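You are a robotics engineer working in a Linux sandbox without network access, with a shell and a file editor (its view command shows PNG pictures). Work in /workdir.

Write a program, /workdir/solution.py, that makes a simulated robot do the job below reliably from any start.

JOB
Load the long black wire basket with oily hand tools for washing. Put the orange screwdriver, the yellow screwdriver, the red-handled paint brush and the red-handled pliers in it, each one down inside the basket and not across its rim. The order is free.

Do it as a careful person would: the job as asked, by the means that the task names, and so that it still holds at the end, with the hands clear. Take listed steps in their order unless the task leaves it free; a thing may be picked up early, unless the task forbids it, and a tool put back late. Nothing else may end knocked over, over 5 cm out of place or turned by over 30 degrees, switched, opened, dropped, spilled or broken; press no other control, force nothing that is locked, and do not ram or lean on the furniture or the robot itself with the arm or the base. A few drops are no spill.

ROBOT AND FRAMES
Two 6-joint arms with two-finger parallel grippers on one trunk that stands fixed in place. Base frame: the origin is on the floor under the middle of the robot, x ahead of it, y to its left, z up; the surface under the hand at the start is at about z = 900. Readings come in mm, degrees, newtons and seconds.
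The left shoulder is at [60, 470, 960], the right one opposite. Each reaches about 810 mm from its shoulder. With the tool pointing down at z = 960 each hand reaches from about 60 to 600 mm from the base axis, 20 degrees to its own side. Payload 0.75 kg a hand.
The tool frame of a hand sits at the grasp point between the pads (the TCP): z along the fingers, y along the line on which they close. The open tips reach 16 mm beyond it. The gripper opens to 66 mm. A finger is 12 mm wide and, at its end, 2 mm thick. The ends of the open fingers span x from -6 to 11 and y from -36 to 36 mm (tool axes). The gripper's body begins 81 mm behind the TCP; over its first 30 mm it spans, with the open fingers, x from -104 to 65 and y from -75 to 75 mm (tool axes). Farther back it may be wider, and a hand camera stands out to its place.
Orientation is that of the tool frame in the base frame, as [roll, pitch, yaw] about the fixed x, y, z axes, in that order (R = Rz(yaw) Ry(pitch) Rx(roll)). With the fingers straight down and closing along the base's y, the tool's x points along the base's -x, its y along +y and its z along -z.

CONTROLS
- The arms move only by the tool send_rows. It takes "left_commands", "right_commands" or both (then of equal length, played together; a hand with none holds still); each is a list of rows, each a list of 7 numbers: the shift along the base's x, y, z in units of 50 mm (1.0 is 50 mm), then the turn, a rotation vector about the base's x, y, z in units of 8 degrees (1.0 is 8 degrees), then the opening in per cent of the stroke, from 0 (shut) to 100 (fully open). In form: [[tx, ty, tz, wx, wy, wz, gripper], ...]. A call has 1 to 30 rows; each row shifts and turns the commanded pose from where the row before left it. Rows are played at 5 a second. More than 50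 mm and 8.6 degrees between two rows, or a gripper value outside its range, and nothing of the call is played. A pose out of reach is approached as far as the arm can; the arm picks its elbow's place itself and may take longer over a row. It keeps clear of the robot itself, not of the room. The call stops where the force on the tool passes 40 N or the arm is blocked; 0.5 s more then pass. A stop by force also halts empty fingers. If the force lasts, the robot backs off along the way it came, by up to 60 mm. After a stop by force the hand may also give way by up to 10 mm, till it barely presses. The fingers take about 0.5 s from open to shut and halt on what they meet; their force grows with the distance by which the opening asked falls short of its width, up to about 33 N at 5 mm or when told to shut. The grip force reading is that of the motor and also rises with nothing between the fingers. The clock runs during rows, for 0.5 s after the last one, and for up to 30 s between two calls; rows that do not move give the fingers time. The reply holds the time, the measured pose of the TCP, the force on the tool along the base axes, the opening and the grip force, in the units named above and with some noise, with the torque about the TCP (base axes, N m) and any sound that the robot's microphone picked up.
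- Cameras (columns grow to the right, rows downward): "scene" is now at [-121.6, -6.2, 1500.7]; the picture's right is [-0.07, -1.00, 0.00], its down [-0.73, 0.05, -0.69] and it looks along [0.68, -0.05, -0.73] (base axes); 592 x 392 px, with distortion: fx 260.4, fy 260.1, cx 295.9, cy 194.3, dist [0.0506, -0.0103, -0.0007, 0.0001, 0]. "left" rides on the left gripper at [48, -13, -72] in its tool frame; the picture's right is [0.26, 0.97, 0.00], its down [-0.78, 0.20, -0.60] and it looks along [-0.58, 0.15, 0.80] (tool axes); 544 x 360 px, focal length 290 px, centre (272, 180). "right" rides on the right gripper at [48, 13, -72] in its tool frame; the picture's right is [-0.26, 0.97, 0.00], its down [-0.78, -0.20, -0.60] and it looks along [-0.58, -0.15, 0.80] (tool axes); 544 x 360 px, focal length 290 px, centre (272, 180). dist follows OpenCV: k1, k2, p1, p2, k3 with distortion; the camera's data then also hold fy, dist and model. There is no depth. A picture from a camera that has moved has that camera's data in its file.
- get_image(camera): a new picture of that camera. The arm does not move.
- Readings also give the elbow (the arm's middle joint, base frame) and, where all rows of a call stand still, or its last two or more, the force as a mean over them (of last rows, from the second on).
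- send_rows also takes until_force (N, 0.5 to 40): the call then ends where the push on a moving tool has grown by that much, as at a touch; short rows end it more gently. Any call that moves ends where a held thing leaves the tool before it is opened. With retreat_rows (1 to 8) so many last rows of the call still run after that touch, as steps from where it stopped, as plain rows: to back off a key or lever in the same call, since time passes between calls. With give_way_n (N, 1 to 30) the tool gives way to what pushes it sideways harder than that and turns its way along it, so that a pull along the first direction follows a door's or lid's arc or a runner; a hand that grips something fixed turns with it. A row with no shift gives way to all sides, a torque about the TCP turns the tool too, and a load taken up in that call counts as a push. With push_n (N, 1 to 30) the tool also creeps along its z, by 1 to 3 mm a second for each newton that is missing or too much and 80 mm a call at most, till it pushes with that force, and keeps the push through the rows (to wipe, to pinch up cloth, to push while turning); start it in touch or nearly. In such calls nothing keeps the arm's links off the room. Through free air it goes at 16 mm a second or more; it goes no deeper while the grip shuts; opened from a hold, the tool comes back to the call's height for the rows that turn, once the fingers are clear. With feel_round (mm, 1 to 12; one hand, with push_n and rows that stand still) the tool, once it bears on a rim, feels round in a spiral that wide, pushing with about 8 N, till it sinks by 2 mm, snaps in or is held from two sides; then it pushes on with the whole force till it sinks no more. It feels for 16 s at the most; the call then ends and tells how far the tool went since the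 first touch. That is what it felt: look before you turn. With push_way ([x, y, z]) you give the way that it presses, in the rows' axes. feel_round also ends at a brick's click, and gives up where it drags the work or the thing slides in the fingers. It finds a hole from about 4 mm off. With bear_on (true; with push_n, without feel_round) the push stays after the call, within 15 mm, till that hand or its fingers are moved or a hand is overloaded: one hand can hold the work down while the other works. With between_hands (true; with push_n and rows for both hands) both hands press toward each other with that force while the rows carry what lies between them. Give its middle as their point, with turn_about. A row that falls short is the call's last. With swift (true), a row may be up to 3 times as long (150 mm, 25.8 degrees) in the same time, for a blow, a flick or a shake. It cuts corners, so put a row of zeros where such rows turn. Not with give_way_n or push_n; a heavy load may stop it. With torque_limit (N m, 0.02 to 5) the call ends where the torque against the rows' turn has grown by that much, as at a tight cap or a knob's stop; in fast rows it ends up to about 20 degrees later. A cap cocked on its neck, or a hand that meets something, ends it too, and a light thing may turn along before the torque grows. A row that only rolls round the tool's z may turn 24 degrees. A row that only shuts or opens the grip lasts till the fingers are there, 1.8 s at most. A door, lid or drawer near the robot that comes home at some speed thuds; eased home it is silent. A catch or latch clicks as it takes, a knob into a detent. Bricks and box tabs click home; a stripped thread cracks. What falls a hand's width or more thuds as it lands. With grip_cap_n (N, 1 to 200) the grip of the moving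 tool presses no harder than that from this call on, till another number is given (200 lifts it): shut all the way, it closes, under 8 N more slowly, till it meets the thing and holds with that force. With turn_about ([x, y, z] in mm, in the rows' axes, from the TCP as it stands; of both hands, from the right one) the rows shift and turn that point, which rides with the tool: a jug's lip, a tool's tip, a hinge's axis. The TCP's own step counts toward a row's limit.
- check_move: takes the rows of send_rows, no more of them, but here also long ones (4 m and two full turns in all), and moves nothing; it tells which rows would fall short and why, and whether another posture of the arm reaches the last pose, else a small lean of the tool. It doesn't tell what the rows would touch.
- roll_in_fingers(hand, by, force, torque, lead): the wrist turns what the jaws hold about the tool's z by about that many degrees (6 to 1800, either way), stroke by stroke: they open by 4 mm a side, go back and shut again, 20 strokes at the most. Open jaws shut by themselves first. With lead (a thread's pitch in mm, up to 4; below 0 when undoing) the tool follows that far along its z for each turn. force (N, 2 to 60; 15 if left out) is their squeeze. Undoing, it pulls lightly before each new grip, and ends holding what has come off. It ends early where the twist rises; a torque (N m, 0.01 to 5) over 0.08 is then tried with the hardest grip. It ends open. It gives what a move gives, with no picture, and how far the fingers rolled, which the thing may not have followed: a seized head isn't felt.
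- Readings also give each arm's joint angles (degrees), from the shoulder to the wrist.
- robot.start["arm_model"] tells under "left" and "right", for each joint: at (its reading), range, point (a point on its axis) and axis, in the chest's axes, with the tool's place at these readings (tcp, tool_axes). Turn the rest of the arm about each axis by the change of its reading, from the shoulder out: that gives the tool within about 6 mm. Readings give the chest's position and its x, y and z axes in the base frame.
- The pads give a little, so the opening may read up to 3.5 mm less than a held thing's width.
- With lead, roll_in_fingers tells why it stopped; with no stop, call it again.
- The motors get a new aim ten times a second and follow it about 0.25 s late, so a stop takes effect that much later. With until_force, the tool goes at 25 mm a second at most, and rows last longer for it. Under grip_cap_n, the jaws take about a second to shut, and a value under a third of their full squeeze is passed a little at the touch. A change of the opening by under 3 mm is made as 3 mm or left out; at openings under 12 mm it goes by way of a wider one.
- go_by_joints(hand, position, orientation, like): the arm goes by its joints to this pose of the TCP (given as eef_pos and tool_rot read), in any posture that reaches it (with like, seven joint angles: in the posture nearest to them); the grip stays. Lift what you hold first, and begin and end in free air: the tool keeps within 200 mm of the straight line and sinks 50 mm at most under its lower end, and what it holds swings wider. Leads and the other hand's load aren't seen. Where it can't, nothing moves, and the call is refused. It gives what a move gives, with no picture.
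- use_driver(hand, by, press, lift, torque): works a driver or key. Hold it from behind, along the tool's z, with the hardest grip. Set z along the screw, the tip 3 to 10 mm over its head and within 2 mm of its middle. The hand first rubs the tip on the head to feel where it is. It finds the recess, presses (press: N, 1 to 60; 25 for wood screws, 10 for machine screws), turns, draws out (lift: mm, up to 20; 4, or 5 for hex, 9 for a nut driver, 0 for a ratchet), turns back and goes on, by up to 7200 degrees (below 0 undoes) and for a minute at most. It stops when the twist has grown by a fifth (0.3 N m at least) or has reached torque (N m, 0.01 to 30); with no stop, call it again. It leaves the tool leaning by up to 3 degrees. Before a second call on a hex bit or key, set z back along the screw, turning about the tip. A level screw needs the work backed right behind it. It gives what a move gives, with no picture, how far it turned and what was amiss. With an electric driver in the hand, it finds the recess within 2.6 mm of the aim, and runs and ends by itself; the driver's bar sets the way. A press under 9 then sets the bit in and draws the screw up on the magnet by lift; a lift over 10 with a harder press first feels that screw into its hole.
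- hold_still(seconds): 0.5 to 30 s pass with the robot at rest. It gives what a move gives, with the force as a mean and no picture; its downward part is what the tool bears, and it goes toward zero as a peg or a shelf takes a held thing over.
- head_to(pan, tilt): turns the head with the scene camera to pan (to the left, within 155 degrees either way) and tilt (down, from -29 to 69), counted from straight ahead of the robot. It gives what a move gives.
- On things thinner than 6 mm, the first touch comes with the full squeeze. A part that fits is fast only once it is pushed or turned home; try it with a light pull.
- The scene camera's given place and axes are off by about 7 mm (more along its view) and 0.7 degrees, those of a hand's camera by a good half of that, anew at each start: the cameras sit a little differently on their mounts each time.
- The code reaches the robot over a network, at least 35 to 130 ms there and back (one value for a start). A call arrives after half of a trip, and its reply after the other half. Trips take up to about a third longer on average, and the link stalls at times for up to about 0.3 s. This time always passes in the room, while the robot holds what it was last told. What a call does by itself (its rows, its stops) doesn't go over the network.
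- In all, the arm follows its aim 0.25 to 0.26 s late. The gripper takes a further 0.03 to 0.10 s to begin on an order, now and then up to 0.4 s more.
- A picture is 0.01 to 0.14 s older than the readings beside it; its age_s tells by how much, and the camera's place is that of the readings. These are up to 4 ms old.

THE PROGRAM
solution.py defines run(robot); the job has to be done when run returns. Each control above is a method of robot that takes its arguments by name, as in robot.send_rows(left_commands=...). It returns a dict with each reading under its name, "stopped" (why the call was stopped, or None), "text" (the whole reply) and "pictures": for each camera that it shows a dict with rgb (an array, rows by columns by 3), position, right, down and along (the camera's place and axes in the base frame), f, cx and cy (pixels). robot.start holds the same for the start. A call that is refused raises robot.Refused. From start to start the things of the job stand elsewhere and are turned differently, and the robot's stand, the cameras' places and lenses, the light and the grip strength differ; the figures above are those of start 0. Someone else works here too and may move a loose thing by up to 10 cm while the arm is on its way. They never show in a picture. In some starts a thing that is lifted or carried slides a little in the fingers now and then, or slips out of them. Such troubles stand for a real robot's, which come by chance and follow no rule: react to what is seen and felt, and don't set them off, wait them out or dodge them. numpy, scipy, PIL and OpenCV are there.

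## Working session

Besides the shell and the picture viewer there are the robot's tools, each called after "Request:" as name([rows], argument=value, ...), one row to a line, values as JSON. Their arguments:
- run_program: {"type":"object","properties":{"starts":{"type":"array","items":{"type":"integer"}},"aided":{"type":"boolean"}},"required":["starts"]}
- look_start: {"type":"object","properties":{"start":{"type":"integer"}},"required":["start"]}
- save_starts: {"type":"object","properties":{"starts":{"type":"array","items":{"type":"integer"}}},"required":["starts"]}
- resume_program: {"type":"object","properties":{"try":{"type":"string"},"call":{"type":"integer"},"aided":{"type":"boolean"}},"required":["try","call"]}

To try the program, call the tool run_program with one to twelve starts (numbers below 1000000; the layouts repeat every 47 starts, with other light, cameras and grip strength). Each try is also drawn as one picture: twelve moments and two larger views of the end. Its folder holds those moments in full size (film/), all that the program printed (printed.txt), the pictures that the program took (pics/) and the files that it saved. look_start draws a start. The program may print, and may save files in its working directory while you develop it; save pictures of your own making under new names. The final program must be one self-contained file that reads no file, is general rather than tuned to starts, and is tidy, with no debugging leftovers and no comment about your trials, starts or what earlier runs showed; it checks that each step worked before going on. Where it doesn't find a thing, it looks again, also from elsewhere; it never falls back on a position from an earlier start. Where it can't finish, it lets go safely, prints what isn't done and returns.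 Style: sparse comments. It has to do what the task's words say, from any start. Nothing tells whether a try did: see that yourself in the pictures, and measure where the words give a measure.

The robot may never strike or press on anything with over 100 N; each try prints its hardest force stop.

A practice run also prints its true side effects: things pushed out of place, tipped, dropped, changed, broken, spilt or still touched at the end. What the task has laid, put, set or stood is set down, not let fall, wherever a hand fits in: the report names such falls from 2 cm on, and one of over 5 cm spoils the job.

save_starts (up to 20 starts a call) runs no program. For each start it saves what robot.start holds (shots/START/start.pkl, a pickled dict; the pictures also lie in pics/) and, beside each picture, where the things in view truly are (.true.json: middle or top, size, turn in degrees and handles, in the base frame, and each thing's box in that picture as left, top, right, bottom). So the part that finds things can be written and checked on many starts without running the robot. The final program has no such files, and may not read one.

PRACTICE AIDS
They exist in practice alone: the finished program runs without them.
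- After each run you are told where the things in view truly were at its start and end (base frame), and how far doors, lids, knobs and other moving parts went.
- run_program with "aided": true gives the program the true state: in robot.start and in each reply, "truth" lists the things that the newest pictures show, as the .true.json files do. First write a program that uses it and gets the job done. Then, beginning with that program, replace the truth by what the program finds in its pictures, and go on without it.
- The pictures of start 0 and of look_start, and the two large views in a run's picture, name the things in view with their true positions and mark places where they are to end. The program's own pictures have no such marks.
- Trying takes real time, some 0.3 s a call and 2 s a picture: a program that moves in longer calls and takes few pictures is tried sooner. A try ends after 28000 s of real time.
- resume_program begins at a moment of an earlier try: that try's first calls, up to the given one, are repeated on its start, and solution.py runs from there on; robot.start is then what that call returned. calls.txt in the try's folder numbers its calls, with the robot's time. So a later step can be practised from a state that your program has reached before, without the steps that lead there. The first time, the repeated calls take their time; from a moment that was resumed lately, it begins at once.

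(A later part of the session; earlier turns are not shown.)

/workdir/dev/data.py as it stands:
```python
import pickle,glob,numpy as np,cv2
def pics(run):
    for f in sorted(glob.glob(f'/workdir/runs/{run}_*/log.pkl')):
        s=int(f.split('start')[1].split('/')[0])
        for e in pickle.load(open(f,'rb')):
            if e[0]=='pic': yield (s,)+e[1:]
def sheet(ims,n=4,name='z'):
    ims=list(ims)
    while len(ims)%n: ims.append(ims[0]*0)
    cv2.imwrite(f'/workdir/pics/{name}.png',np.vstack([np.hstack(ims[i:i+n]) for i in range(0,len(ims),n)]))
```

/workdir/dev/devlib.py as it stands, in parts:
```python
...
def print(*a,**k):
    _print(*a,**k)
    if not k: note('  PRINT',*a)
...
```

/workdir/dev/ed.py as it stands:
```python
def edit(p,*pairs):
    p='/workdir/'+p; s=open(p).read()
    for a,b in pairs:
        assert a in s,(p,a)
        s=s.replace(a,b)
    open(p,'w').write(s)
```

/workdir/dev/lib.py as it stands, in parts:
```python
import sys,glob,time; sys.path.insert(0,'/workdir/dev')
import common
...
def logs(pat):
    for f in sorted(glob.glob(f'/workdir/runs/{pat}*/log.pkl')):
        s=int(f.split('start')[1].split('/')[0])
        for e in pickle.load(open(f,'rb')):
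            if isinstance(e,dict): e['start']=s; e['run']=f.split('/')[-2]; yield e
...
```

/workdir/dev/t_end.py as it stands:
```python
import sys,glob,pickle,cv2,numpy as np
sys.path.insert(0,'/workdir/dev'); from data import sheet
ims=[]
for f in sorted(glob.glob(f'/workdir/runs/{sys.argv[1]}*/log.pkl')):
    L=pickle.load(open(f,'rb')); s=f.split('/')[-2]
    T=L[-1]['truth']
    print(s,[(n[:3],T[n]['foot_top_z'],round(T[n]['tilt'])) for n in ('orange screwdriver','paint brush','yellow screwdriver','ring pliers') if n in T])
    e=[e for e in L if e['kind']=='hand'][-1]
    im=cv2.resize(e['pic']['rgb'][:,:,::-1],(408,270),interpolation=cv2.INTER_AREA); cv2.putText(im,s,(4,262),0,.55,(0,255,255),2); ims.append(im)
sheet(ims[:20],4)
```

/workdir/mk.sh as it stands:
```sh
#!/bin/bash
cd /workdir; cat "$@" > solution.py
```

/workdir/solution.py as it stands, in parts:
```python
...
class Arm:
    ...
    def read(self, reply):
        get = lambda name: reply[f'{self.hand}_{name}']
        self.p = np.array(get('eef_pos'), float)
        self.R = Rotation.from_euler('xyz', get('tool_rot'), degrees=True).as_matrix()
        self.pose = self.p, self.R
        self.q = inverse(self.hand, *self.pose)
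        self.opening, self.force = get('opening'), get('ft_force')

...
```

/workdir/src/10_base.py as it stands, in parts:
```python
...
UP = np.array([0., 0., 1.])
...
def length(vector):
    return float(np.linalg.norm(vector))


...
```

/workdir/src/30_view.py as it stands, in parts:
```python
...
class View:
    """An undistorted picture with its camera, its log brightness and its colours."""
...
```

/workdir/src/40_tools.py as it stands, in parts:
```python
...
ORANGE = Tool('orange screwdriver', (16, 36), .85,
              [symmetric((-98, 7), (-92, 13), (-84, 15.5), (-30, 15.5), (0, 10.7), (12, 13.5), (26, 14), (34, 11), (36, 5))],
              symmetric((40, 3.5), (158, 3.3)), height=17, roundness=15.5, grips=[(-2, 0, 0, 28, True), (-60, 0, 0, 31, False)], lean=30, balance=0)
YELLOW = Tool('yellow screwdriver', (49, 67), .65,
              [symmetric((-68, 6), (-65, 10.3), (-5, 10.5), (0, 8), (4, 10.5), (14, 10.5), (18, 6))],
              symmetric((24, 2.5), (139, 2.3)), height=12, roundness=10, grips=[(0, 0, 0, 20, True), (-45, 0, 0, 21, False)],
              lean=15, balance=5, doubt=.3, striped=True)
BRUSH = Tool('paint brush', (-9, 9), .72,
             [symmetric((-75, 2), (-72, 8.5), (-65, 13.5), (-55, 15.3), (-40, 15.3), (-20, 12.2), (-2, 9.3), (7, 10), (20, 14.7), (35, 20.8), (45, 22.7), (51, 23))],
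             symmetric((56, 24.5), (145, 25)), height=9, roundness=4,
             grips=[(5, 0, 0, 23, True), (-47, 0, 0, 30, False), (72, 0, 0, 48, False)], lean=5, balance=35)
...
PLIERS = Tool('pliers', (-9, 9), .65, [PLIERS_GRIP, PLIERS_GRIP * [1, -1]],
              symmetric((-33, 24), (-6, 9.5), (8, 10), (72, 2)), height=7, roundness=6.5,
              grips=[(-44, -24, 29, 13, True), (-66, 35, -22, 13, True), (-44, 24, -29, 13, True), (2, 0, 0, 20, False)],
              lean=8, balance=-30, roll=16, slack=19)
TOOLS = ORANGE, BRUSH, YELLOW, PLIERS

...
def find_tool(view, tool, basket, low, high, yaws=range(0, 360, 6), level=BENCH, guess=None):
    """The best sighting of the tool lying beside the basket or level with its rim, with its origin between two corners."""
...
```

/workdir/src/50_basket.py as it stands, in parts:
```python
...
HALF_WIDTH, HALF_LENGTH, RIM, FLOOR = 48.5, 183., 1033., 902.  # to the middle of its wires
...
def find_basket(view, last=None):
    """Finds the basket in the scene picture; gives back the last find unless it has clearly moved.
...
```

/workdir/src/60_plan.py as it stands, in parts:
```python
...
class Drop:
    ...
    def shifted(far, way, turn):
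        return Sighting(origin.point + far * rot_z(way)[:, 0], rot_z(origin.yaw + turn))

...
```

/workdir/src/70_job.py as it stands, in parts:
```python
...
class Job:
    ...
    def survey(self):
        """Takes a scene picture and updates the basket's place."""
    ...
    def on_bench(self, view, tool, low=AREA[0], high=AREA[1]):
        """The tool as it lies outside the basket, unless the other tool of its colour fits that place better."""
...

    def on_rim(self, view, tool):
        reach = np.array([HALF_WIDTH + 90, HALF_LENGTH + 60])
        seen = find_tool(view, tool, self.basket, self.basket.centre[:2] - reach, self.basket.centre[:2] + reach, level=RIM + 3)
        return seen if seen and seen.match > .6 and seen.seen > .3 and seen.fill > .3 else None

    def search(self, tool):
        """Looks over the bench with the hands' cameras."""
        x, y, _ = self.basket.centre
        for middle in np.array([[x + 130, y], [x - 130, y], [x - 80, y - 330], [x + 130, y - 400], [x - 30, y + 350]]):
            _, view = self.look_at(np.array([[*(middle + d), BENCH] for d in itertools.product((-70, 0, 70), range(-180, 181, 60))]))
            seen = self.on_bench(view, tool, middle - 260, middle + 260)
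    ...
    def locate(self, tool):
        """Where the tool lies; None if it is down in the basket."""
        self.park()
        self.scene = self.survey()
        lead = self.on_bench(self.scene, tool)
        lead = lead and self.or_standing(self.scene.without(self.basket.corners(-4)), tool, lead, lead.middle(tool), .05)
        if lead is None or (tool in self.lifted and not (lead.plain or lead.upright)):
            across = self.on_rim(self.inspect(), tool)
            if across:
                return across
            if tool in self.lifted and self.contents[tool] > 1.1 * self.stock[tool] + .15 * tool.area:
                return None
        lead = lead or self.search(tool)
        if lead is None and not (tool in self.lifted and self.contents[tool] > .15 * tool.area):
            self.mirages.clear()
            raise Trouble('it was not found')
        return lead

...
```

View /workdir/pics/z.png

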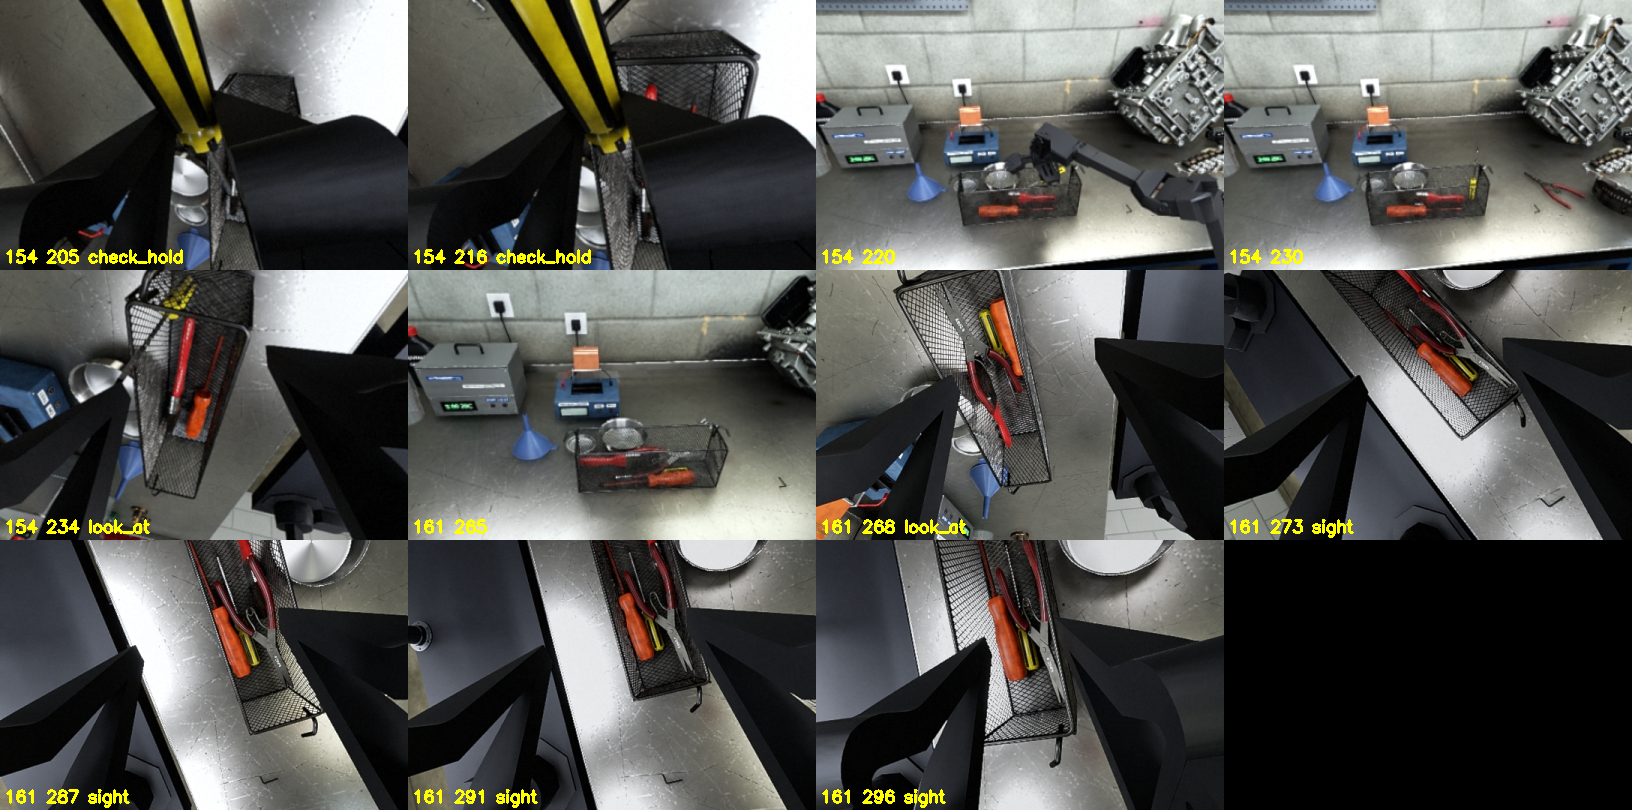

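```bash
cd /workdir && grep -A1 "on_rim S(" runs/0*/notes.txt | grep locate | cut -c1-210 | awk -F/ '!s[$2]++'; grep -h "put_in" runs/029_start81/notes.txt | cut -c1-170; python3 dev/t_end.py 029 | grep start81
```

```text
runs/020_start72/notes.txt- 78  108s locate S([ 505.   20. 1055.] 101 seen 1.00 m 0.78 f 0.58 st 1 sc 1.22) orange screwdriver T([494.0, 49.0, 1057.0] yaw 99 tilt 3 z [1033.0, 1081.0])
runs/032_start107/notes.txt-599 1233s locate S([ 363. -144. 1041.] -104 seen 0.62 m 0.69 f 0.39 st 4 sc 0.72) paint brush T([349.0, -74.0, 923.0] yaw -110 tilt 170 z [895.0, 951.0])
runs/039_start161/notes.txt-268  397s locate S([ 470. -237. 1043.] -97 seen 0.50 m 0.90 f 0.37 st 0 sc 0.74) pliers T([473.0, -182.0, 952.0] yaw 175 tilt 36 z [924.0, 980.0])
110  162s put_in - D(c170 [ 445. -184. 1135.]->[ 445. -184. 1028.] z[-1.  4. -9.]) T([433.0, -125.0, 920.0] yaw 83 tilt 90 z [904.0, 935.0])
175  258s put_in - D(c164 [ 443.   73. 1165.]->[ 441.  -74. 1042.] z[ 3. -7. -7.]) T([466.0, -104.0, 912.0] yaw -94 tilt 0 z [904.0, 921.0])
249  348s put_in - D(c131 [ 443. -178. 1174.]->[ 443. -178. 1027.] z[ 1.  5. -9.]) T([464.0, -18.0, 982.0] yaw 69 tilt 43 z [902.0, 1062.0])
313  443s put_in - D(c141 [ 450. -205. 1175.]->[ 451. -126. 1044.] z[ 6. -1. -8.]) T([446.0, -134.0, 940.0] yaw 6 tilt 16 z [901.0, 980.0])
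029_start81 [('ora', [904.0, 935.0], 90), ('pai', [898.0, 935.0], 5), ('yel', [902.0, 1063.0], 43), ('rin', [901.0, 980.0], 16)]
```

```bash
cd /workdir && python3 - <<'EOF'
import sys; sys.path.insert(0,'/workdir/dev')
from ed import edit
edit('src/40_tools.py',("TOOLS = ORANGE, BRUSH, YELLOW, PLIERS","TOOLS = YELLOW, ORANGE, BRUSH, PLIERS  # the short screwdriver first: on top of the others it could tip up on its end"))
edit('src/70_job.py',
("""    def on_rim(self, view, tool):
        reach = np.array([HALF_WIDTH + 90, HALF_LENGTH + 60])
        seen = find_tool(view, tool, self.basket, self.basket.centre[:2] - reach, self.basket.centre[:2] + reach, level=RIM + 3)
        return seen if seen and seen.match > .6 and seen.seen > .3 and seen.fill > .3 else None
""",'''    def on_rim(self, view, tool):
        """The tool as it lies across the rim, if both a hand's picture and the scene picture show it at that height."""
        middle, reach = self.basket.centre[:2], np.array([HALF_WIDTH + 90, HALF_LENGTH + 60])
        seen = find_tool(view, tool, self.basket, middle - reach, middle + reach, level=RIM + 3)
        if seen and seen.match > .6 and seen.seen > .3 and seen.fill > .3:
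            again = find_tool(self.scene, tool, self.basket, seen.point[:2] - 30, seen.point[:2] + 30, seen.yaw + np.arange(-12, 13, 6), RIM + 3)
            if again and again.clear and length(again.point - seen.point) < 40:
                return seen
        return None
'''),
("""        scene = self.survey()
        for tool in TOOLS:
            seen = self.on_bench(scene, tool)""","""        self.scene = self.survey()
        for tool in TOOLS:
            seen = self.on_bench(self.scene, tool)"""))
EOF
cat > dev/t_rim.py <<'EOF'
import sys; sys.path.insert(0,'/workdir/dev')
from lib import *
for pat,n,tool,pt,yaw,off in (('020_start72',78,ORANGE,[505,20,1055],101,None),('039_start161',268,PLIERS,[470,-237,1043],-97,[10.8,-2.6,2.5]),('039_start161',268,PLIERS,[448,-295,1041],-72,[10.8,-2.6,2.5]),('039_start161',268,PLIERS,[458,-234,1038],-71,[10.8,-2.6,2.5])):
    e=[e for e in logs(pat) if e['kind']=='scene' and e['n']<n][-1]
    v=View(e['pic']); b=find_basket(v); v=v.shifted(-np.array(off if off else b.centre*UP))
    pt=np.array(pt,float)
    s=find_tool(v,tool,b,pt[:2]-30,pt[:2]+30,yaw+np.arange(-12,13,6),RIM+3)
    print(pat,e['n'],s and (s.point.round(),round(s.yaw),round(s.match,2),round(s.fill,2),round(s.seen,2),round(length(s.point-pt))))
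EOF
python3 dev/t_rim.py; sed -i 's/find_tool(v,\([a-zA-Z]*\),/find_tool(v,\1,b,/' dev/t_clutter.py; sed -n 1,12p dev/t_clutter.py | cut -c1-220
```

```text
020_start72 75 (array([ 494.,   21., 1053.]), 101, np.float64(0.71), np.float32(0.56), np.float64(1.0), 11)
039_start161 265 None
039_start161 265 None
039_start161 265 None
exec(open('/workdir/dev/lib.py').read())
import json
def world(s):
    R=FakeRobot(s); T=common.truth(s); v=View(R.start['pictures']['scene']); b=find_basket(v)
    if 'top' in T.get('mesh basket',{}): off=(b.centre-T['mesh basket']['top'])*[1,1,0]
    else:
        tp=true_pose(T,'orange screwdriver')[0]; off=(find_tool(v,ORANGE,b,tp[:2]-50,tp[:2]+50).point-tp)*[1,1,0]
    b=replace(b,centre=b.centre-off); v=v.shifted(-off)
    S={NAME[n][0]:Sighting(true_pose(T,n)[0],rot_z(true_pose(T,n)[1])) for n in NAME}
    known=[b.corners(10)]+[x.points(t) for t,x in S.items()]
    C=Clutter(); C.carve(v,known)
    for h in SIDE: C.carve(HandCamera(Arm(R,h)).first,known)
```

```bash
cd /workdir && ./mk.sh src/*.py dev/devlib.py && python3 -c "import ast;ast.parse(open('solution.py').read())"
```

```text
(no output)
```

Request:
run_program(starts=[154,161,162,163,164,165,166,167,168,169,170,171], aided=true)

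```text
start 154: the program ran to its end; ended at 423 s after 297 calls; force stops 0; side effects: none; picture: runs/040_start154/film.png
truly, at the start (base frame, mm): orange screwdriver middle [389.0, -15.0, 920.0], turned -84.0 degrees; yellow screwdriver middle [334.0, -347.0, 913.0], turned 97.0 degrees; paint brush middle [462.0, 262.0, 908.0], turned 57.0 degrees; ring pliers middle [539.0, -526.0, 906.0], turned -77.0 degrees; mesh basket middle [495.0, -80.0, 972.0], turned -90.0 degrees; hex key middle [454.0, -434.0, 902.0], turned -175.0 degrees
truly, at the end (base frame, mm): orange screwdriver middle [529.0, -64.0, 924.0], turned -81.0 degrees; yellow screwdriver middle [510.0, -119.0, 908.0], turned 72.0 degrees; paint brush middle [478.0, -12.0, 914.0], turned -82.0 degrees; ring pliers middle [516.0, -130.0, 934.0], turned 172.0 degrees; shift solenoid middle [522.0, -660.0, 1011.0], turned -158.0 degrees; shift solenoid middle [536.0, -692.0, 1011.0], turned -158.0 degrees; clutch drum middle [471.0, -759.0, 940.0], turned -90.0 degrees; hex key middle [454.0, -434.0, 902.0], turned -175.0 degrees; valve body middle [504.0, -775.0, 1010.0], turned -158.0 degrees; shift solenoid middle [546.0, -720.0, 1011.0], turned -158.0 degrees; shift solenoid middle [556.0, -751.0, 1011.0], turned -158.0 degrees
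truly, parts that move: pliers handle turns from 0 (shut) to 24 (open) degrees: -0 at the start, -0 to 9 on the way, 4.6 at the end; bath heat key slides from 0 (shut) to 2 (open) mm: -0 at the start, -0 to -0 on the way, -0 at the end; tester on key slides from 0 (shut) to 2 (open) mm: -0 at the start, -0 to -0 on the way, -0 at the end; test key slides from 0 (shut) to 2 (open) mm: -0 at the start, -0 to -0 on the way, -0 at the end; probe arm turns from -9 (shut) to 106 (open) degrees: 106 at the start, 106 to 106 on the way, 106 at the end; pump hub bush slides from 0 (shut) to 15 (open) mm: 0 at the start, 0 to 0 on the way, 0 at the end
All four tools are in the basket.

start 161: the program ran to its end; ended at 399 s after 271 calls; force stops 1, the hardest at 42 N; side effects: none; picture: runs/040_start161/film.png
truly, at the start (base frame, mm): orange screwdriver middle [281.0, -73.0, 920.0], turned -91.0 degrees; mesh basket top [445.0, -130.0, 905.0], turned -90.0 degrees; yellow screwdriver middle [292.0, -424.0, 913.0], turned -53.0 degrees; paint brush middle [397.0, 263.0, 908.0], turned -65.0 degrees; ring pliers middle [540.0, -540.0, 906.0], turned -102.0 degrees; mesh basket middle [445.0, -130.0, 972.0], turned -90.0 degrees; hex key middle [404.0, -484.0, 902.0], turned -175.0 degrees; pump hub bush middle [600.0, 690.0, 945.0], slid to 0.0 (shut 0.0, open 15.0); pump hub middle [600.0, 690.0, 920.0], turned -90.0 degrees
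truly, at the end (base frame, mm): orange screwdriver middle [451.0, -172.0, 941.0], turned 98.0 degrees; mesh basket top [445.0, -130.0, 905.0], turned -90.0 degrees; yellow screwdriver middle [426.0, -126.0, 917.0], turned 105.0 degrees; paint brush middle [474.0, -62.0, 926.0], turned -94.0 degrees; ring pliers middle [437.0, -158.0, 950.0], turned 152.0 degrees; shift solenoid middle [472.0, -710.0, 1011.0], turned -158.0 degrees; hex key middle [404.0, -484.0, 902.0], turned -175.0 degrees; shift solenoid middle [486.0, -742.0, 1011.0], turned -158.0 degrees; shift solenoid middle [496.0, -770.0, 1011.0], turned -158.0 degrees; clutch drum middle [421.0, -809.0, 940.0], turned -90.0 degrees; valve body middle [454.0, -825.0, 1010.0], turned -158.0 degrees; shift solenoid middle [506.0, -801.0, 1011.0], turned -158.0 degrees; shift solenoid middle [518.0, -832.0, 1011.0], turned -158.0 degrees
truly, parts that move: pump hub bush slides from 0 (shut) to 15 (open) mm: 0 at the start, 0 to 0 on the way, 0 at the end; pliers handle turns from 0 (shut) to 24 (open) degrees: -0 at the start, -0 to 4.1 on the way, 4.1 at the end; bath heat key slides from 0 (shut) to 2 (open) mm: -0 at the start, -0 to -0 on the way, -0 at the end; bath start key slides from 0 (shut) to 2 (open) mm: -0 at the start, -0 to -0 on the way, -0 at the end; tester on key slides from 0 (shut) to 2 (open) mm: -0 at the start, -0 to -0 on the way, -0 at the end; test key slides from 0 (shut) to 2 (open) mm: -0 at the start, -0 to -0 on the way, -0 at the end; sun gear bush slides from 0 (shut) to 15 (open) mm: 0 at the start, 0 to 0 on the way, 0 at the end
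All four tools are in the basket.

start 162: the program ran to its end; ended at 459 s after 312 calls; force stops 0; side effects: none; picture: runs/040_start162/film.png
truly, at the start (base frame, mm): orange screwdriver middle [298.0, -24.0, 920.0], turned 76.0 degrees; mesh basket top [445.0, -80.0, 905.0], turned -90.0 degrees; yellow screwdriver middle [301.0, -352.0, 913.0], turned 90.0 degrees; paint brush middle [393.0, 244.0, 908.0], turned -163.0 degrees; ring pliers middle [633.0, -513.0, 906.0], turned 8.0 degrees; hex key middle [404.0, -434.0, 902.0], turned -175.0 degrees; mesh basket middle [445.0, -80.0, 972.0], turned -90.0 degrees; funnel middle [580.0, 240.0, 962.0], turned -90.0 degrees
truly, at the end (base frame, mm): orange screwdriver middle [425.0, -88.0, 924.0], turned 86.0 degrees; mesh basket top [445.0, -80.0, 905.0], turned -90.0 degrees; yellow screwdriver middle [476.0, -132.0, 917.0], turned -93.0 degrees; paint brush middle [450.0, -53.0, 929.0], turned 92.0 degrees; ring pliers middle [450.0, -129.0, 936.0], turned -26.0 degrees; shift solenoid middle [472.0, -660.0, 1011.0], turned -158.0 degrees; shift solenoid middle [486.0, -692.0, 1011.0], turned -158.0 degrees; valve body middle [454.0, -775.0, 1010.0], turned -158.0 degrees; shift solenoid middle [496.0, -720.0, 1011.0], turned -158.0 degrees; clutch drum middle [421.0, -759.0, 940.0], turned -90.0 degrees; hex key middle [404.0, -434.0, 902.0], turned -175.0 degrees; shift solenoid middle [506.0, -751.0, 1011.0], turned -158.0 degrees; shift solenoid middle [518.0, -782.0, 1011.0], turned -158.0 degrees
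truly, parts that move: tester on key slides from 0 (shut) to 2 (open) mm: -0 at the start, -0 to -0 on the way, -0 at the end; pliers handle turns from 0 (shut) to 24 (open) degrees: -0 at the start, -0 to 4.6 on the way, 3.7 at the end; test key slides from 0 (shut) to 2 (open) mm: -0 at the start, -0 to -0 on the way, -0 at the end; bath heat key slides from 0 (shut) to 2 (open) mm: -0 at the start, -0 to -0 on the way, -0 at the end; bath start key slides from 0 (shut) to 2 (open) mm: -0 at the start, -0 to -0 on the way, -0 at the end
yellow screwdriver: it is no longer under the hand
paint brush: it was not seen from above
All four tools are in the basket.

start 163: the program ran to its end; ended at 464 s after 310 calls; force stops 0; side effects: none; picture: runs/040_start163/film.png
truly, at the start (base frame, mm): orange screwdriver middle [289.0, -61.0, 920.0], turned -109.0 degrees; yellow screwdriver middle [273.0, -344.0, 913.0], turned -107.0 degrees; paint brush middle [368.0, 255.0, 908.0], turned 40.0 degrees; ring pliers middle [575.0, -349.0, 906.0], turned 180.0 degrees; hex key middle [404.0, -434.0, 902.0], turned -175.0 degrees; shift solenoid middle [472.0, -660.0, 1011.0], turned -158.0 degrees; shift solenoid middle [486.0, -692.0, 1011.0], turned -158.0 degrees; shift solenoid middle [496.0, -720.0, 1011.0], turned -158.0 degrees; pliers handle middle [527.0, -336.0, 906.0], turned to -0.0 degrees (shut 0.0, open 24.0); shift solenoid middle [506.0, -751.0, 1011.0], turned -158.0 degrees; valve body middle [454.0, -775.0, 1010.0], turned -158.0 degrees; clutch drum middle [421.0, -759.0, 940.0], turned -90.0 degrees; shift solenoid middle [518.0, -782.0, 1011.0], turned -158.0 degrees; funnel middle [580.0, 240.0, 962.0], turned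 -90.0 degrees; spacer sleeve middle [609.0, -323.0, 903.0], turned -90.0 degrees
truly, at the end (base frame, mm): orange screwdriver middle [410.0, -69.0, 920.0], turned 93.0 degrees; mesh basket top [446.0, -79.0, 905.0], turned -90.0 degrees; yellow screwdriver middle [485.0, -79.0, 917.0], turned 87.0 degrees; paint brush middle [465.0, -12.0, 922.0], turned -87.0 degrees; ring pliers middle [448.0, -92.0, 927.0], turned -8.0 degrees; shift solenoid middle [472.0, -660.0, 1011.0], turned -158.0 degrees; shift solenoid middle [486.0, -692.0, 1011.0], turned -158.0 degrees; valve body middle [454.0, -775.0, 1010.0], turned -158.0 degrees; shift solenoid middle [496.0, -720.0, 1011.0], turned -158.0 degrees; clutch drum middle [421.0, -759.0, 940.0], turned -90.0 degrees; hex key middle [404.0, -434.0, 902.0], turned -175.0 degrees; shift solenoid middle [506.0, -751.0, 1011.0], turned -158.0 degrees; shift solenoid middle [518.0, -782.0, 1011.0], turned -158.0 degrees; shift solenoid middle [536.0, -838.0, 1011.0], turned -158.0 degrees
truly, parts that move: pliers handle turns from 0 (shut) to 24 (open) degrees: -0 at the start, -0 to 14.2 on the way, 14.2 at the end; test key slides from 0 (shut) to 2 (open) mm: -0 at the start, -0 to -0 on the way, -0 at the end; tester on key slides from 0 (shut) to 2 (open) mm: -0 at the start, -0 to -0 on the way, -0 at the end; pump hub bush slides from 0 (shut) to 15 (open) mm: 0 at the start, 0 to 0 on the way, 0 at the end
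paint brush: stopped in row 7 (left hand): the held thing left the tool; the commanded pose is now the measured one
All four tools are in the basket.

start 164: the program ran to its end; ended at 418 s after 298 calls; force stops 0; side effects: none; picture: runs/040_start164/film.png
truly, at the start (base frame, mm): orange screwdriver middle [313.0, -87.0, 920.0], turned 86.0 degrees; mesh basket top [445.0, -130.0, 905.0], turned -90.0 degrees; yellow screwdriver middle [350.0, -427.0, 913.0], turned -88.0 degrees; paint brush middle [294.0, 283.0, 908.0], turned -119.0 degrees; ring pliers middle [590.0, -531.0, 906.0], turned 117.0 degrees; mesh basket middle [445.0, -130.0, 972.0], turned -90.0 degrees; hex key middle [404.0, -484.0, 902.0], turned -175.0 degrees; pump hub bush middle [600.0, 690.0, 945.0], slid to 0.0 (shut 0.0, open 15.0); pump hub middle [600.0, 690.0, 920.0], turned -90.0 degrees; funnel middle [580.0, 190.0, 962.0], turned -90.0 degrees
truly, at the end (base frame, mm): orange screwdriver middle [470.0, -149.0, 917.0], turned 91.0 degrees; yellow screwdriver middle [437.0, -95.0, 911.0], turned 87.0 degrees; paint brush middle [454.0, -62.0, 923.0], turned -90.0 degrees; ring pliers middle [431.0, -113.0, 939.0], turned -14.0 degrees; shift solenoid middle [472.0, -710.0, 1011.0], turned -158.0 degrees; hex key middle [404.0, -484.0, 902.0], turned -175.0 degrees; shift solenoid middle [486.0, -742.0, 1011.0], turned -158.0 degrees; shift solenoid middle [496.0, -770.0, 1011.0], turned -158.0 degrees; clutch drum middle [421.0, -809.0, 940.0], turned -90.0 degrees; valve body middle [454.0, -825.0, 1010.0], turned -158.0 degrees; shift solenoid middle [506.0, -801.0, 1011.0], turned -158.0 degrees; shift solenoid middle [518.0, -832.0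, 1011.0], turned -158.0 degrees
truly, parts that move: pump hub bush slides from 0 (shut) to 15 (open) mm: 0 at the start, 0 to 0 on the way, 0 at the end; pliers handle turns from 0 (shut) to 24 (open) degrees: -0 at the start, -0 to 3.4 on the way, 3.4 at the end; bath heat key slides from 0 (shut) to 2 (open) mm: -0 at the start, -0 to -0 on the way, -0 at the end; bath start key slides from 0 (shut) to 2 (open) mm: -0 at the start, -0 to -0 on the way, -0 at the end; sun gear bush slides from 0 (shut) to 15 (open) mm: 0 at the start, 0 to 0 on the way, 0 at the end; tester on key slides from 0 (shut) to 2 (open) mm: -0 at the start, -0 to -0 on the way, -0 at the end; test key slides from 0 (shut) to 2 (open) mm: -0 at the start, -0 to -0 on the way, -0 at the end
All four tools are in the basket.

start 165: the program ran to its end; ended at 412 s after 275 calls; force stops 0; side effects: none; picture: runs/040_start165/film.png
truly, at the start (base frame, mm): orange screwdriver middle [349.0, 19.0, 920.0], turned 87.0 degrees; mesh basket top [495.0, -30.0, 905.0], turned -90.0 degrees; yellow screwdriver middle [382.0, -316.0, 913.0], turned 87.0 degrees; paint brush middle [374.0, 288.0, 908.0], turned -151.0 degrees; ring pliers middle [663.0, -451.0, 906.0], turned -154.0 degrees; shift solenoid middle [522.0, -610.0, 1011.0], turned -158.0 degrees; hex key middle [454.0, -384.0, 902.0], turned -175.0 degrees; shift solenoid middle [536.0, -642.0, 1011.0], turned -158.0 degrees; shift solenoid middle [546.0, -670.0, 1011.0], turned -158.0 degrees; clutch drum middle [471.0, -709.0, 940.0], turned -90.0 degrees; valve body middle [504.0, -725.0, 1010.0], turned -158.0 degrees; pliers handle middle [614.0, -460.0, 906.0], turned to -0.0 degrees (shut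 0.0, open 24.0); funnel middle [630.0, 290.0, 962.0], turned -90.0 degrees
truly, at the end (base frame, mm): orange screwdriver middle [530.0, -56.0, 920.0], turned 84.0 degrees; mesh basket top [495.0, -30.0, 905.0], turned -90.0 degrees; yellow screwdriver middle [470.0, -63.0, 913.0], turned 96.0 degrees; paint brush middle [496.0, -40.0, 922.0], turned 86.0 degrees; ring pliers middle [481.0, -57.0, 933.0], turned -13.0 degrees; shift solenoid middle [522.0, -610.0, 1011.0], turned -158.0 degrees; valve body middle [504.0, -725.0, 1010.0], turned -158.0 degrees; clutch drum middle [471.0, -709.0, 940.0], turned -90.0 degrees; shift solenoid middle [536.0, -642.0, 1011.0], turned -158.0 degrees; shift solenoid middle [546.0, -670.0, 1011.0], turned -158.0 degrees; shift solenoid middle [556.0, -701.0, 1011.0], turned -158.0 degrees; shift solenoid middle [568.0, -732.0, 1011.0], turned -158.0 degrees; hex key middle [454.0, -384.0, 902.0], turned -175.0 degrees
truly, parts that move: pliers handle turns from 0 (shut) to 24 (open) degrees: -0 at the start, -0 to 3.3 on the way, 3.3 at the end; tester on key slides from 0 (shut) to 2 (open) mm: -0 at the start, -0 to -0 on the way, -0 at the end; test key slides from 0 (shut) to 2 (open) mm: -0 at the start, -0 to -0 on the way, -0 at the end; bath start key slides from 0 (shut) to 2 (open) mm: -0 at the start, -0 to -0 on the way, -0 at the end
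paint brush: it is no longer under the hand
All four tools are in the basket.

start 166: the program ran to its end; ended at 447 s after 303 calls; force stops 0; side effects: none; picture: runs/040_start166/film.png
truly, at the start (base frame, mm): orange screwdriver middle [360.0, -49.0, 920.0], turned -90.0 degrees; yellow screwdriver middle [377.0, -323.0, 913.0], turned 160.0 degrees; paint brush middle [326.0, 262.0, 908.0], turned -90.0 degrees; ring pliers middle [546.0, -530.0, 906.0], turned -58.0 degrees; hex key middle [454.0, -434.0, 902.0], turned -175.0 degrees; shift solenoid middle [522.0, -660.0, 1011.0], turned -158.0 degrees; shift solenoid middle [536.0, -692.0, 1011.0], turned -158.0 degrees; pliers handle middle [560.0, -578.0, 906.0], turned to -0.0 degrees (shut 0.0, open 24.0); shift solenoid middle [546.0, -720.0, 1011.0], turned -158.0 degrees; clutch drum middle [471.0, -759.0, 940.0], turned -90.0 degrees; valve body middle [504.0, -775.0, 1010.0], turned -158.0 degrees; shift solenoid middle [556.0, -751.0, 1011.0], turned -158.0 degrees; shift solenoid middle [568.0, -782.0, 1011.0], turned -158.0 degrees
truly, at the end (base frame, mm): orange screwdriver middle [487.0, 3.0, 917.0], turned 88.0 degrees; mesh basket top [453.0, 34.0, 905.0], turned -88.0 degrees; yellow screwdriver middle [450.0, -8.0, 917.0], turned -83.0 degrees; paint brush middle [464.0, 91.0, 932.0], turned -83.0 degrees; ring pliers middle [448.0, -38.0, 930.0], turned 147.0 degrees; shift solenoid middle [522.0, -660.0, 1011.0], turned -158.0 degrees; shift solenoid middle [536.0, -692.0, 1011.0], turned -158.0 degrees; clutch drum middle [471.0, -759.0, 940.0], turned -90.0 degrees; valve body middle [504.0, -775.0, 1010.0], turned -158.0 degrees; hex key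 middle [454.0, -434.0, 902.0], turned -175.0 degrees; shift solenoid middle [546.0, -720.0, 1011.0], turned -158.0 degrees; shift solenoid middle [556.0, -751.0, 1011.0], turned -158.0 degrees
truly, parts that move: pliers handle turns from 0 (shut) to 24 (open) degrees: -0 at the start, -0 to 8.9 on the way, 1.2 at the end; tester on key slides from 0 (shut) to 2 (open) mm: -0 at the start, -0 to -0 on the way, -0 at the end; test key slides from 0 (shut) to 2 (open) mm: -0 at the start, -0 to -0 on the way, -0 at the end
yellow screwdriver: it is no longer under the hand
All four tools are in the basket.

start 167: the program ran to its end; ended at 484 s after 328 calls; force stops 1, the hardest at 40 N; side effects: none; picture: runs/040_start167/film.png
truly, at the start (base frame, mm): orange screwdriver middle [290.0, -40.0, 920.0], turned 100.0 degrees; mesh basket top [436.0, -129.0, 905.0], turned -90.0 degrees; yellow screwdriver middle [280.0, -350.0, 913.0], turned 107.0 degrees; paint brush middle [315.0, 283.0, 908.0], turned 107.0 degrees; ring pliers middle [595.0, -458.0, 906.0], turned -86.0 degrees; hex key middle [404.0, -434.0, 902.0], turned -175.0 degrees; shift solenoid middle [472.0, -660.0, 1011.0], turned -158.0 degrees; shift solenoid middle [486.0, -692.0, 1011.0], turned -158.0 degrees; shift solenoid middle [496.0, -720.0, 1011.0], turned -158.0 degrees; shift solenoid middle [506.0, -751.0, 1011.0], turned -158.0 degrees; pliers handle middle [586.0, -507.0, 906.0], turned to -0.0 degrees (shut 0.0, open 24.0); valve body middle [454.0, -775.0, 1010.0], turned -158.0 degrees; clutch drum middle [421.0, -759.0, 940.0], turned -90.0 degrees; shift solenoid middle [518.0, -782.0, 1011.0], turned -158.0 degrees; mesh basket middle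 [436.0, -129.0, 972.0], turned -90.0 degrees; funnel middle [580.0, 240.0, 962.0], turned -90.0 degrees
truly, at the end (base frame, mm): orange screwdriver middle [459.0, -121.0, 924.0], turned -90.0 degrees; mesh basket top [436.0, -129.0, 905.0], turned -90.0 degrees; yellow screwdriver middle [441.0, -125.0, 917.0], turned 90.0 degrees; paint brush middle [415.0, -125.0, 916.0], turned 89.0 degrees; ring pliers middle [434.0, -167.0, 931.0], turned -20.0 degrees; shift solenoid middle [472.0, -660.0, 1011.0], turned -158.0 degrees; shift solenoid middle [486.0, -692.0, 1011.0], turned -158.0 degrees; valve body middle [454.0, -775.0, 1010.0], turned -158.0 degrees; shift solenoid middle [496.0, -720.0, 1011.0], turned -158.0 degrees; clutch drum middle [421.0, -759.0, 940.0], turned -90.0 degrees; hex key middle [404.0, -434.0, 902.0], turned -175.0 degrees; shift solenoid middle [506.0, -751.0, 1011.0], turned -158.0 degrees; shift solenoid middle [518.0, -782.0, 1011.0], turned -158.0 degrees; shift solenoid middle [536.0, -838.0, 1011.0], turned -158.0 degrees
truly, parts that move: pliers handle turns from 0 (shut) to 24 (open) degrees: -0 at the start, -0 to 4.6 on the way, 4.6 at the end; test key slides from 0 (shut) to 2 (open) mm: -0 at the start, -0 to -0 on the way, -0 at the end; tester on key slides from 0 (shut) to 2 (open) mm: -0 at the start, -0 to -0 on the way, -0 at the end; pump hub bush slides from 0 (shut) to 15 (open) mm: 0 at the start, 0 to 0 on the way, 0 at the end
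orange screwdriver: stopped in row 10 (right hand): the held thing left the tool; the commanded pose is now the measured one
All four tools are in the basket.

start 168: the program ran to its end; ended at 480 s after 312 calls; force stops 0; side effects: none; picture: runs/040_start168/film.png
truly, at the start (base frame, mm): orange screwdriver middle [333.0, 46.0, 920.0], turned -86.0 degrees; yellow screwdriver middle [307.0, -452.0, 913.0], turned -89.0 degrees; paint brush middle [367.0, 252.0, 908.0], turned 179.0 degrees; ring pliers middle [600.0, -461.0, 906.0], turned 87.0 degrees; hex key middle [454.0, -434.0, 902.0], turned -175.0 degrees; shift solenoid middle [522.0, -660.0, 1011.0], turned -158.0 degrees; shift solenoid middle [536.0, -692.0, 1011.0], turned -158.0 degrees; shift solenoid middle [546.0, -720.0, 1011.0], turned -158.0 degrees; clutch drum middle [471.0, -759.0, 940.0], turned -90.0 degrees; pliers handle middle [616.0, -414.0, 906.0], turned to -0.0 degrees (shut 0.0, open 24.0); valve body middle [504.0, -775.0, 1010.0], turned -158.0 degrees; shift solenoid middle [556.0, -751.0, 1011.0], turned -158.0 degrees; shift solenoid middle [568.0, -782.0, 1011.0], turned -158.0 degrees
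truly, at the end (base frame, mm): orange screwdriver middle [487.0, -9.0, 920.0], turned 87.0 degrees; mesh basket top [472.0, -46.0, 905.0], turned -89.0 degrees; yellow screwdriver middle [434.0, -17.0, 915.0], turned 92.0 degrees; paint brush middle [455.0, -12.0, 923.0], turned 84.0 degrees; ring pliers middle [499.0, -42.0, 936.0], turned -172.0 degrees; shift solenoid middle [522.0, -660.0, 1011.0], turned -158.0 degrees; shift solenoid middle [536.0, -692.0, 1011.0], turned -158.0 degrees; clutch drum middle [471.0, -759.0, 940.0], turned -90.0 degrees; valve body middle [504.0, -775.0, 1010.0], turned -158.0 degrees; hex key middle [454.0, -434.0, 902.0], turned -175.0 degrees; shift solenoid middle [546.0, -720.0, 1011.0], turned -158.0 degrees; shift solenoid middle [556.0, -751.0, 1011.0], turned -158.0 degrees; shift solenoid middle [568.0, -782.0, 1011.0], turned -158.0 degrees
truly, parts that move: pliers handle turns from 0 (shut) to 24 (open) degrees: -0 at the start, -0 to 3.8 on the way, 3.8 at the end; test key slides from 0 (shut) to 2 (open) mm: -0 at the start, -0 to -0 on the way, -0 at the end; tester on key slides from 0 (shut) to 2 (open) mm: -0 at the start, -0 to -0 on the way, -0 at the end; bath start key slides from 0 (shut) to 2 (open) mm: -0 at the start, -0 to -0 on the way, -0 at the end; bath heat key slides from 0 (shut) to 2 (open) mm: -0 at the start, -0 to -0 on the way, -0 at the end; pump hub bush slides from 0 (shut) to 15 (open) mm: 0 at the start, 0 to 0 on the way, 0 at the end
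paint brush: it is no longer under the hand
All four tools are in the basket.

start 169: the program ran to its end; ended at 545 s after 380 calls; force stops 0; side effects: none; picture: runs/040_start169/film.png
truly, at the start (base frame, mm): orange screwdriver middle [313.0, -72.0, 920.0], turned -81.0 degrees; yellow screwdriver middle [329.0, -372.0, 913.0], turned -111.0 degrees; paint brush middle [405.0, 234.0, 908.0], turned 53.0 degrees; ring pliers middle [628.0, -518.0, 906.0], turned -171.0 degrees; hex key middle [454.0, -484.0, 902.0], turned -175.0 degrees; shift solenoid middle [522.0, -710.0, 1011.0], turned -158.0 degrees; pliers handle middle [578.0, -512.0, 906.0], turned to -0.0 degrees (shut 0.0, open 24.0); shift solenoid middle [536.0, -742.0, 1011.0], turned -158.0 degrees; mesh basket middle [463.0, -176.0, 972.0], turned -92.0 degrees; shift solenoid middle [546.0, -770.0, 1011.0], turned -158.0 degrees; clutch drum middle [471.0, -809.0, 940.0], turned -90.0 degrees; shift solenoid middle [556.0, -801.0, 1011.0], turned -158.0 degrees; valve body middle [504.0, -825.0, 1010.0], turned -158.0 degrees
truly, at the end (base frame, mm): orange screwdriver middle [501.0, -195.0, 920.0], turned -86.0 degrees; mesh basket top [464.0, -177.0, 905.0], turned -92.0 degrees; yellow screwdriver middle [436.0, -122.0, 917.0], turned 84.0 degrees; paint brush middle [445.0, -196.0, 928.0], turned 83.0 degrees; ring pliers middle [476.0, -180.0, 934.0], turned -22.0 degrees; hex key middle [454.0, -484.0, 902.0], turned -175.0 degrees; shift solenoid middle [522.0, -710.0, 1011.0], turned -158.0 degrees; shift solenoid middle [536.0, -742.0, 1011.0], turned -158.0 degrees; clutch drum middle [471.0, -809.0, 940.0], turned -90.0 degrees; shift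 solenoid middle [546.0, -770.0, 1011.0], turned -158.0 degrees; valve body middle [504.0, -825.0, 1010.0], turned -158.0 degrees; shift solenoid middle [556.0, -801.0, 1011.0], turned -158.0 degrees
truly, parts that move: pliers handle turns from 0 (shut) to 24 (open) degrees: -0 at the start, -0 to 11.2 on the way, 11.2 at the end; bath start key slides from 0 (shut) to 2 (open) mm: -0 at the start, -0 to -0 on the way, -0 at the end; bath heat key slides from 0 (shut) to 2 (open) mm: -0 at the start, -0 to -0 on the way, -0 at the end; pump hub bush slides from 0 (shut) to 15 (open) mm: 0 at the start, 0 to 0 on the way, 0 at the end; tester on key slides from 0 (shut) to 2 (open) mm: -0 at the start, -0 to -0 on the way, -0 at the end; sun gear bush slides from 0 (shut) to 15 (open) mm: 0 at the start, 0 to 0 on the way, 0 at the end; test key slides from 0 (shut) to 2 (open) mm: -0 at the start, -0 to -0 on the way, -0 at the end
paint brush: it is no longer under the hand
paint brush: the basket is out of reach with this hold
pliers: stopped in row 7 (right hand): the held thing left the tool; the commanded pose is now the measured one
All four tools are in the basket.

start 170: the program ran to its end; ended at 446 s after 292 calls; force stops 0; side effects: none; picture: runs/040_start170/film.png
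truly, at the start (base frame, mm): orange screwdriver middle [307.0, 126.0, 920.0], turned -81.0 degrees; mesh basket top [445.0, -30.0, 905.0], turned -90.0 degrees; yellow screwdriver middle [333.0, -310.0, 913.0], turned -175.0 degrees; paint brush middle [344.0, 335.0, 908.0], turned 177.0 degrees; ring pliers middle [554.0, -478.0, 906.0], turned -106.0 degrees; shift solenoid middle [472.0, -610.0, 1011.0], turned -158.0 degrees; hex key middle [404.0, -384.0, 902.0], turned -175.0 degrees; shift solenoid middle [486.0, -642.0, 1011.0], turned -158.0 degrees; shift solenoid middle [496.0, -670.0, 1011.0], turned -158.0 degrees; pliers handle middle [528.0, -521.0, 906.0], turned to -0.0 degrees (shut 0.0, open 24.0); valve body middle [454.0, -725.0, 1010.0], turned -158.0 degrees; shift solenoid middle [506.0, -701.0, 1011.0], turned -158.0 degrees; clutch drum middle [421.0, -709.0, 940.0], turned -90.0 degrees; shift solenoid middle [518.0, -732.0, 1011.0], turned -158.0 degrees; funnel middle [580.0, 290.0, 962.0], turned -90.0 degrees; shift solenoid middle [536.0, -788.0, 1011.0], turned -158.0 degrees
truly, at the end (base frame, mm): orange screwdriver middle [406.0, -68.0, 920.0], turned -97.0 degrees; yellow screwdriver middle [438.0, -90.0, 913.0], turned -108.0 degrees; paint brush middle [459.0, -74.0, 929.0], turned 87.0 degrees; ring pliers middle [464.0, -96.0, 937.0], turned 172.0 degrees; shift solenoid middle [472.0, -610.0, 1011.0], turned -158.0 degrees; shift solenoid middle [486.0, -642.0, 1011.0], turned -158.0 degrees; valve body middle [454.0, -725.0, 1010.0], turned -158.0 degrees; clutch drum middle [421.0, -709.0, 940.0], turned -90.0 degrees; shift solenoid middle [496.0, -670.0, 1011.0], turned -158.0 degrees; shift solenoid middle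 [506.0, -701.0, 1011.0], turned -158.0 degrees; shift solenoid middle [518.0, -732.0, 1011.0], turned -158.0 degrees; hex key middle [404.0, -384.0, 902.0], turned -175.0 degrees; shift solenoid middle [536.0, -788.0, 1011.0], turned -158.0 degrees
truly, parts that move: pliers handle turns from 0 (shut) to 24 (open) degrees: -0 at the start, -0 to 5.3 on the way, 5.3 at the end; tester on key slides from 0 (shut) to 2 (open) mm: -0 at the start, -0 to -0 on the way, -0 at the end; test key slides from 0 (shut) to 2 (open) mm: -0 at the start, -0 to -0 on the way, -0 at the end; bath start key slides from 0 (shut) to 2 (open) mm: -0 at the start, -0 to -0 on the way, -0 at the end; bath heat key slides from 0 (shut) to 2 (open) mm: -0 at the start, -0 to -0 on the way, -0 at the end; pump hub bush slides from 0 (shut) to 15 (open) mm: 0 at the start, 0 to 0 on the way, 0 at the end
paint brush: it is no longer under the hand
All four tools are in the basket.

start 171: the program ran to its end; ended at 403 s after 285 calls; force stops 0; side effects: none; picture: runs/040_start171/film.png
truly, at the start (base frame, mm): orange screwdriver middle [290.0, -76.0, 920.0], turned -63.0 degrees; mesh basket top [442.0, -92.0, 905.0], turned 92.0 degrees; yellow screwdriver middle [302.0, -340.0, 913.0], turned -92.0 degrees; paint brush middle [292.0, 191.0, 908.0], turned -101.0 degrees; ring pliers middle [523.0, -507.0, 906.0], turned 109.0 degrees; mesh basket middle [442.0, -92.0, 972.0], turned 92.0 degrees; hex key middle [404.0, -434.0, 902.0], turned -175.0 degrees; funnel middle [580.0, 240.0, 962.0], turned -90.0 degrees; pliers handle middle [520.0, -457.0, 906.0], turned to -0.0 degrees (shut 0.0, open 24.0)
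truly, at the end (base frame, mm): orange screwdriver middle [458.0, -78.0, 924.0], turned -83.0 degrees; mesh basket top [442.0, -92.0, 905.0], turned 92.0 degrees; yellow screwdriver middle [438.0, -81.0, 917.0], turned 96.0 degrees; paint brush middle [476.0, -40.0, 928.0], turned -84.0 degrees; ring pliers middle [415.0, -112.0, 917.0], turned 1.0 degrees; shift solenoid middle [472.0, -660.0, 1011.0], turned -158.0 degrees; shift solenoid middle [486.0, -692.0, 1011.0], turned -158.0 degrees; valve body middle [454.0, -775.0, 1010.0], turned -158.0 degrees; shift solenoid middle [496.0, -720.0, 1011.0], turned -158.0 degrees; clutch drum middle [421.0, -759.0, 940.0], turned -90.0 degrees; shift solenoid middle [506.0, -751.0, 1011.0], turned -158.0 degrees; shift solenoid middle [518.0, -782.0, 1011.0], turned -158.0 degrees
truly, parts that move: pliers handle turns from 0 (shut) to 24 (open) degrees: -0 at the start, -0 to 2.7 on the way, 2.7 at the end; test key slides from 0 (shut) to 2 (open) mm: -0 at the start, -0 to -0 on the way, -0 at the end; tester on key slides from 0 (shut) to 2 (open) mm: -0 at the start, -0 to -0 on the way, -0 at the end
yellow screwdriver: it is no longer under the hand
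All four tools are in the basket.
```

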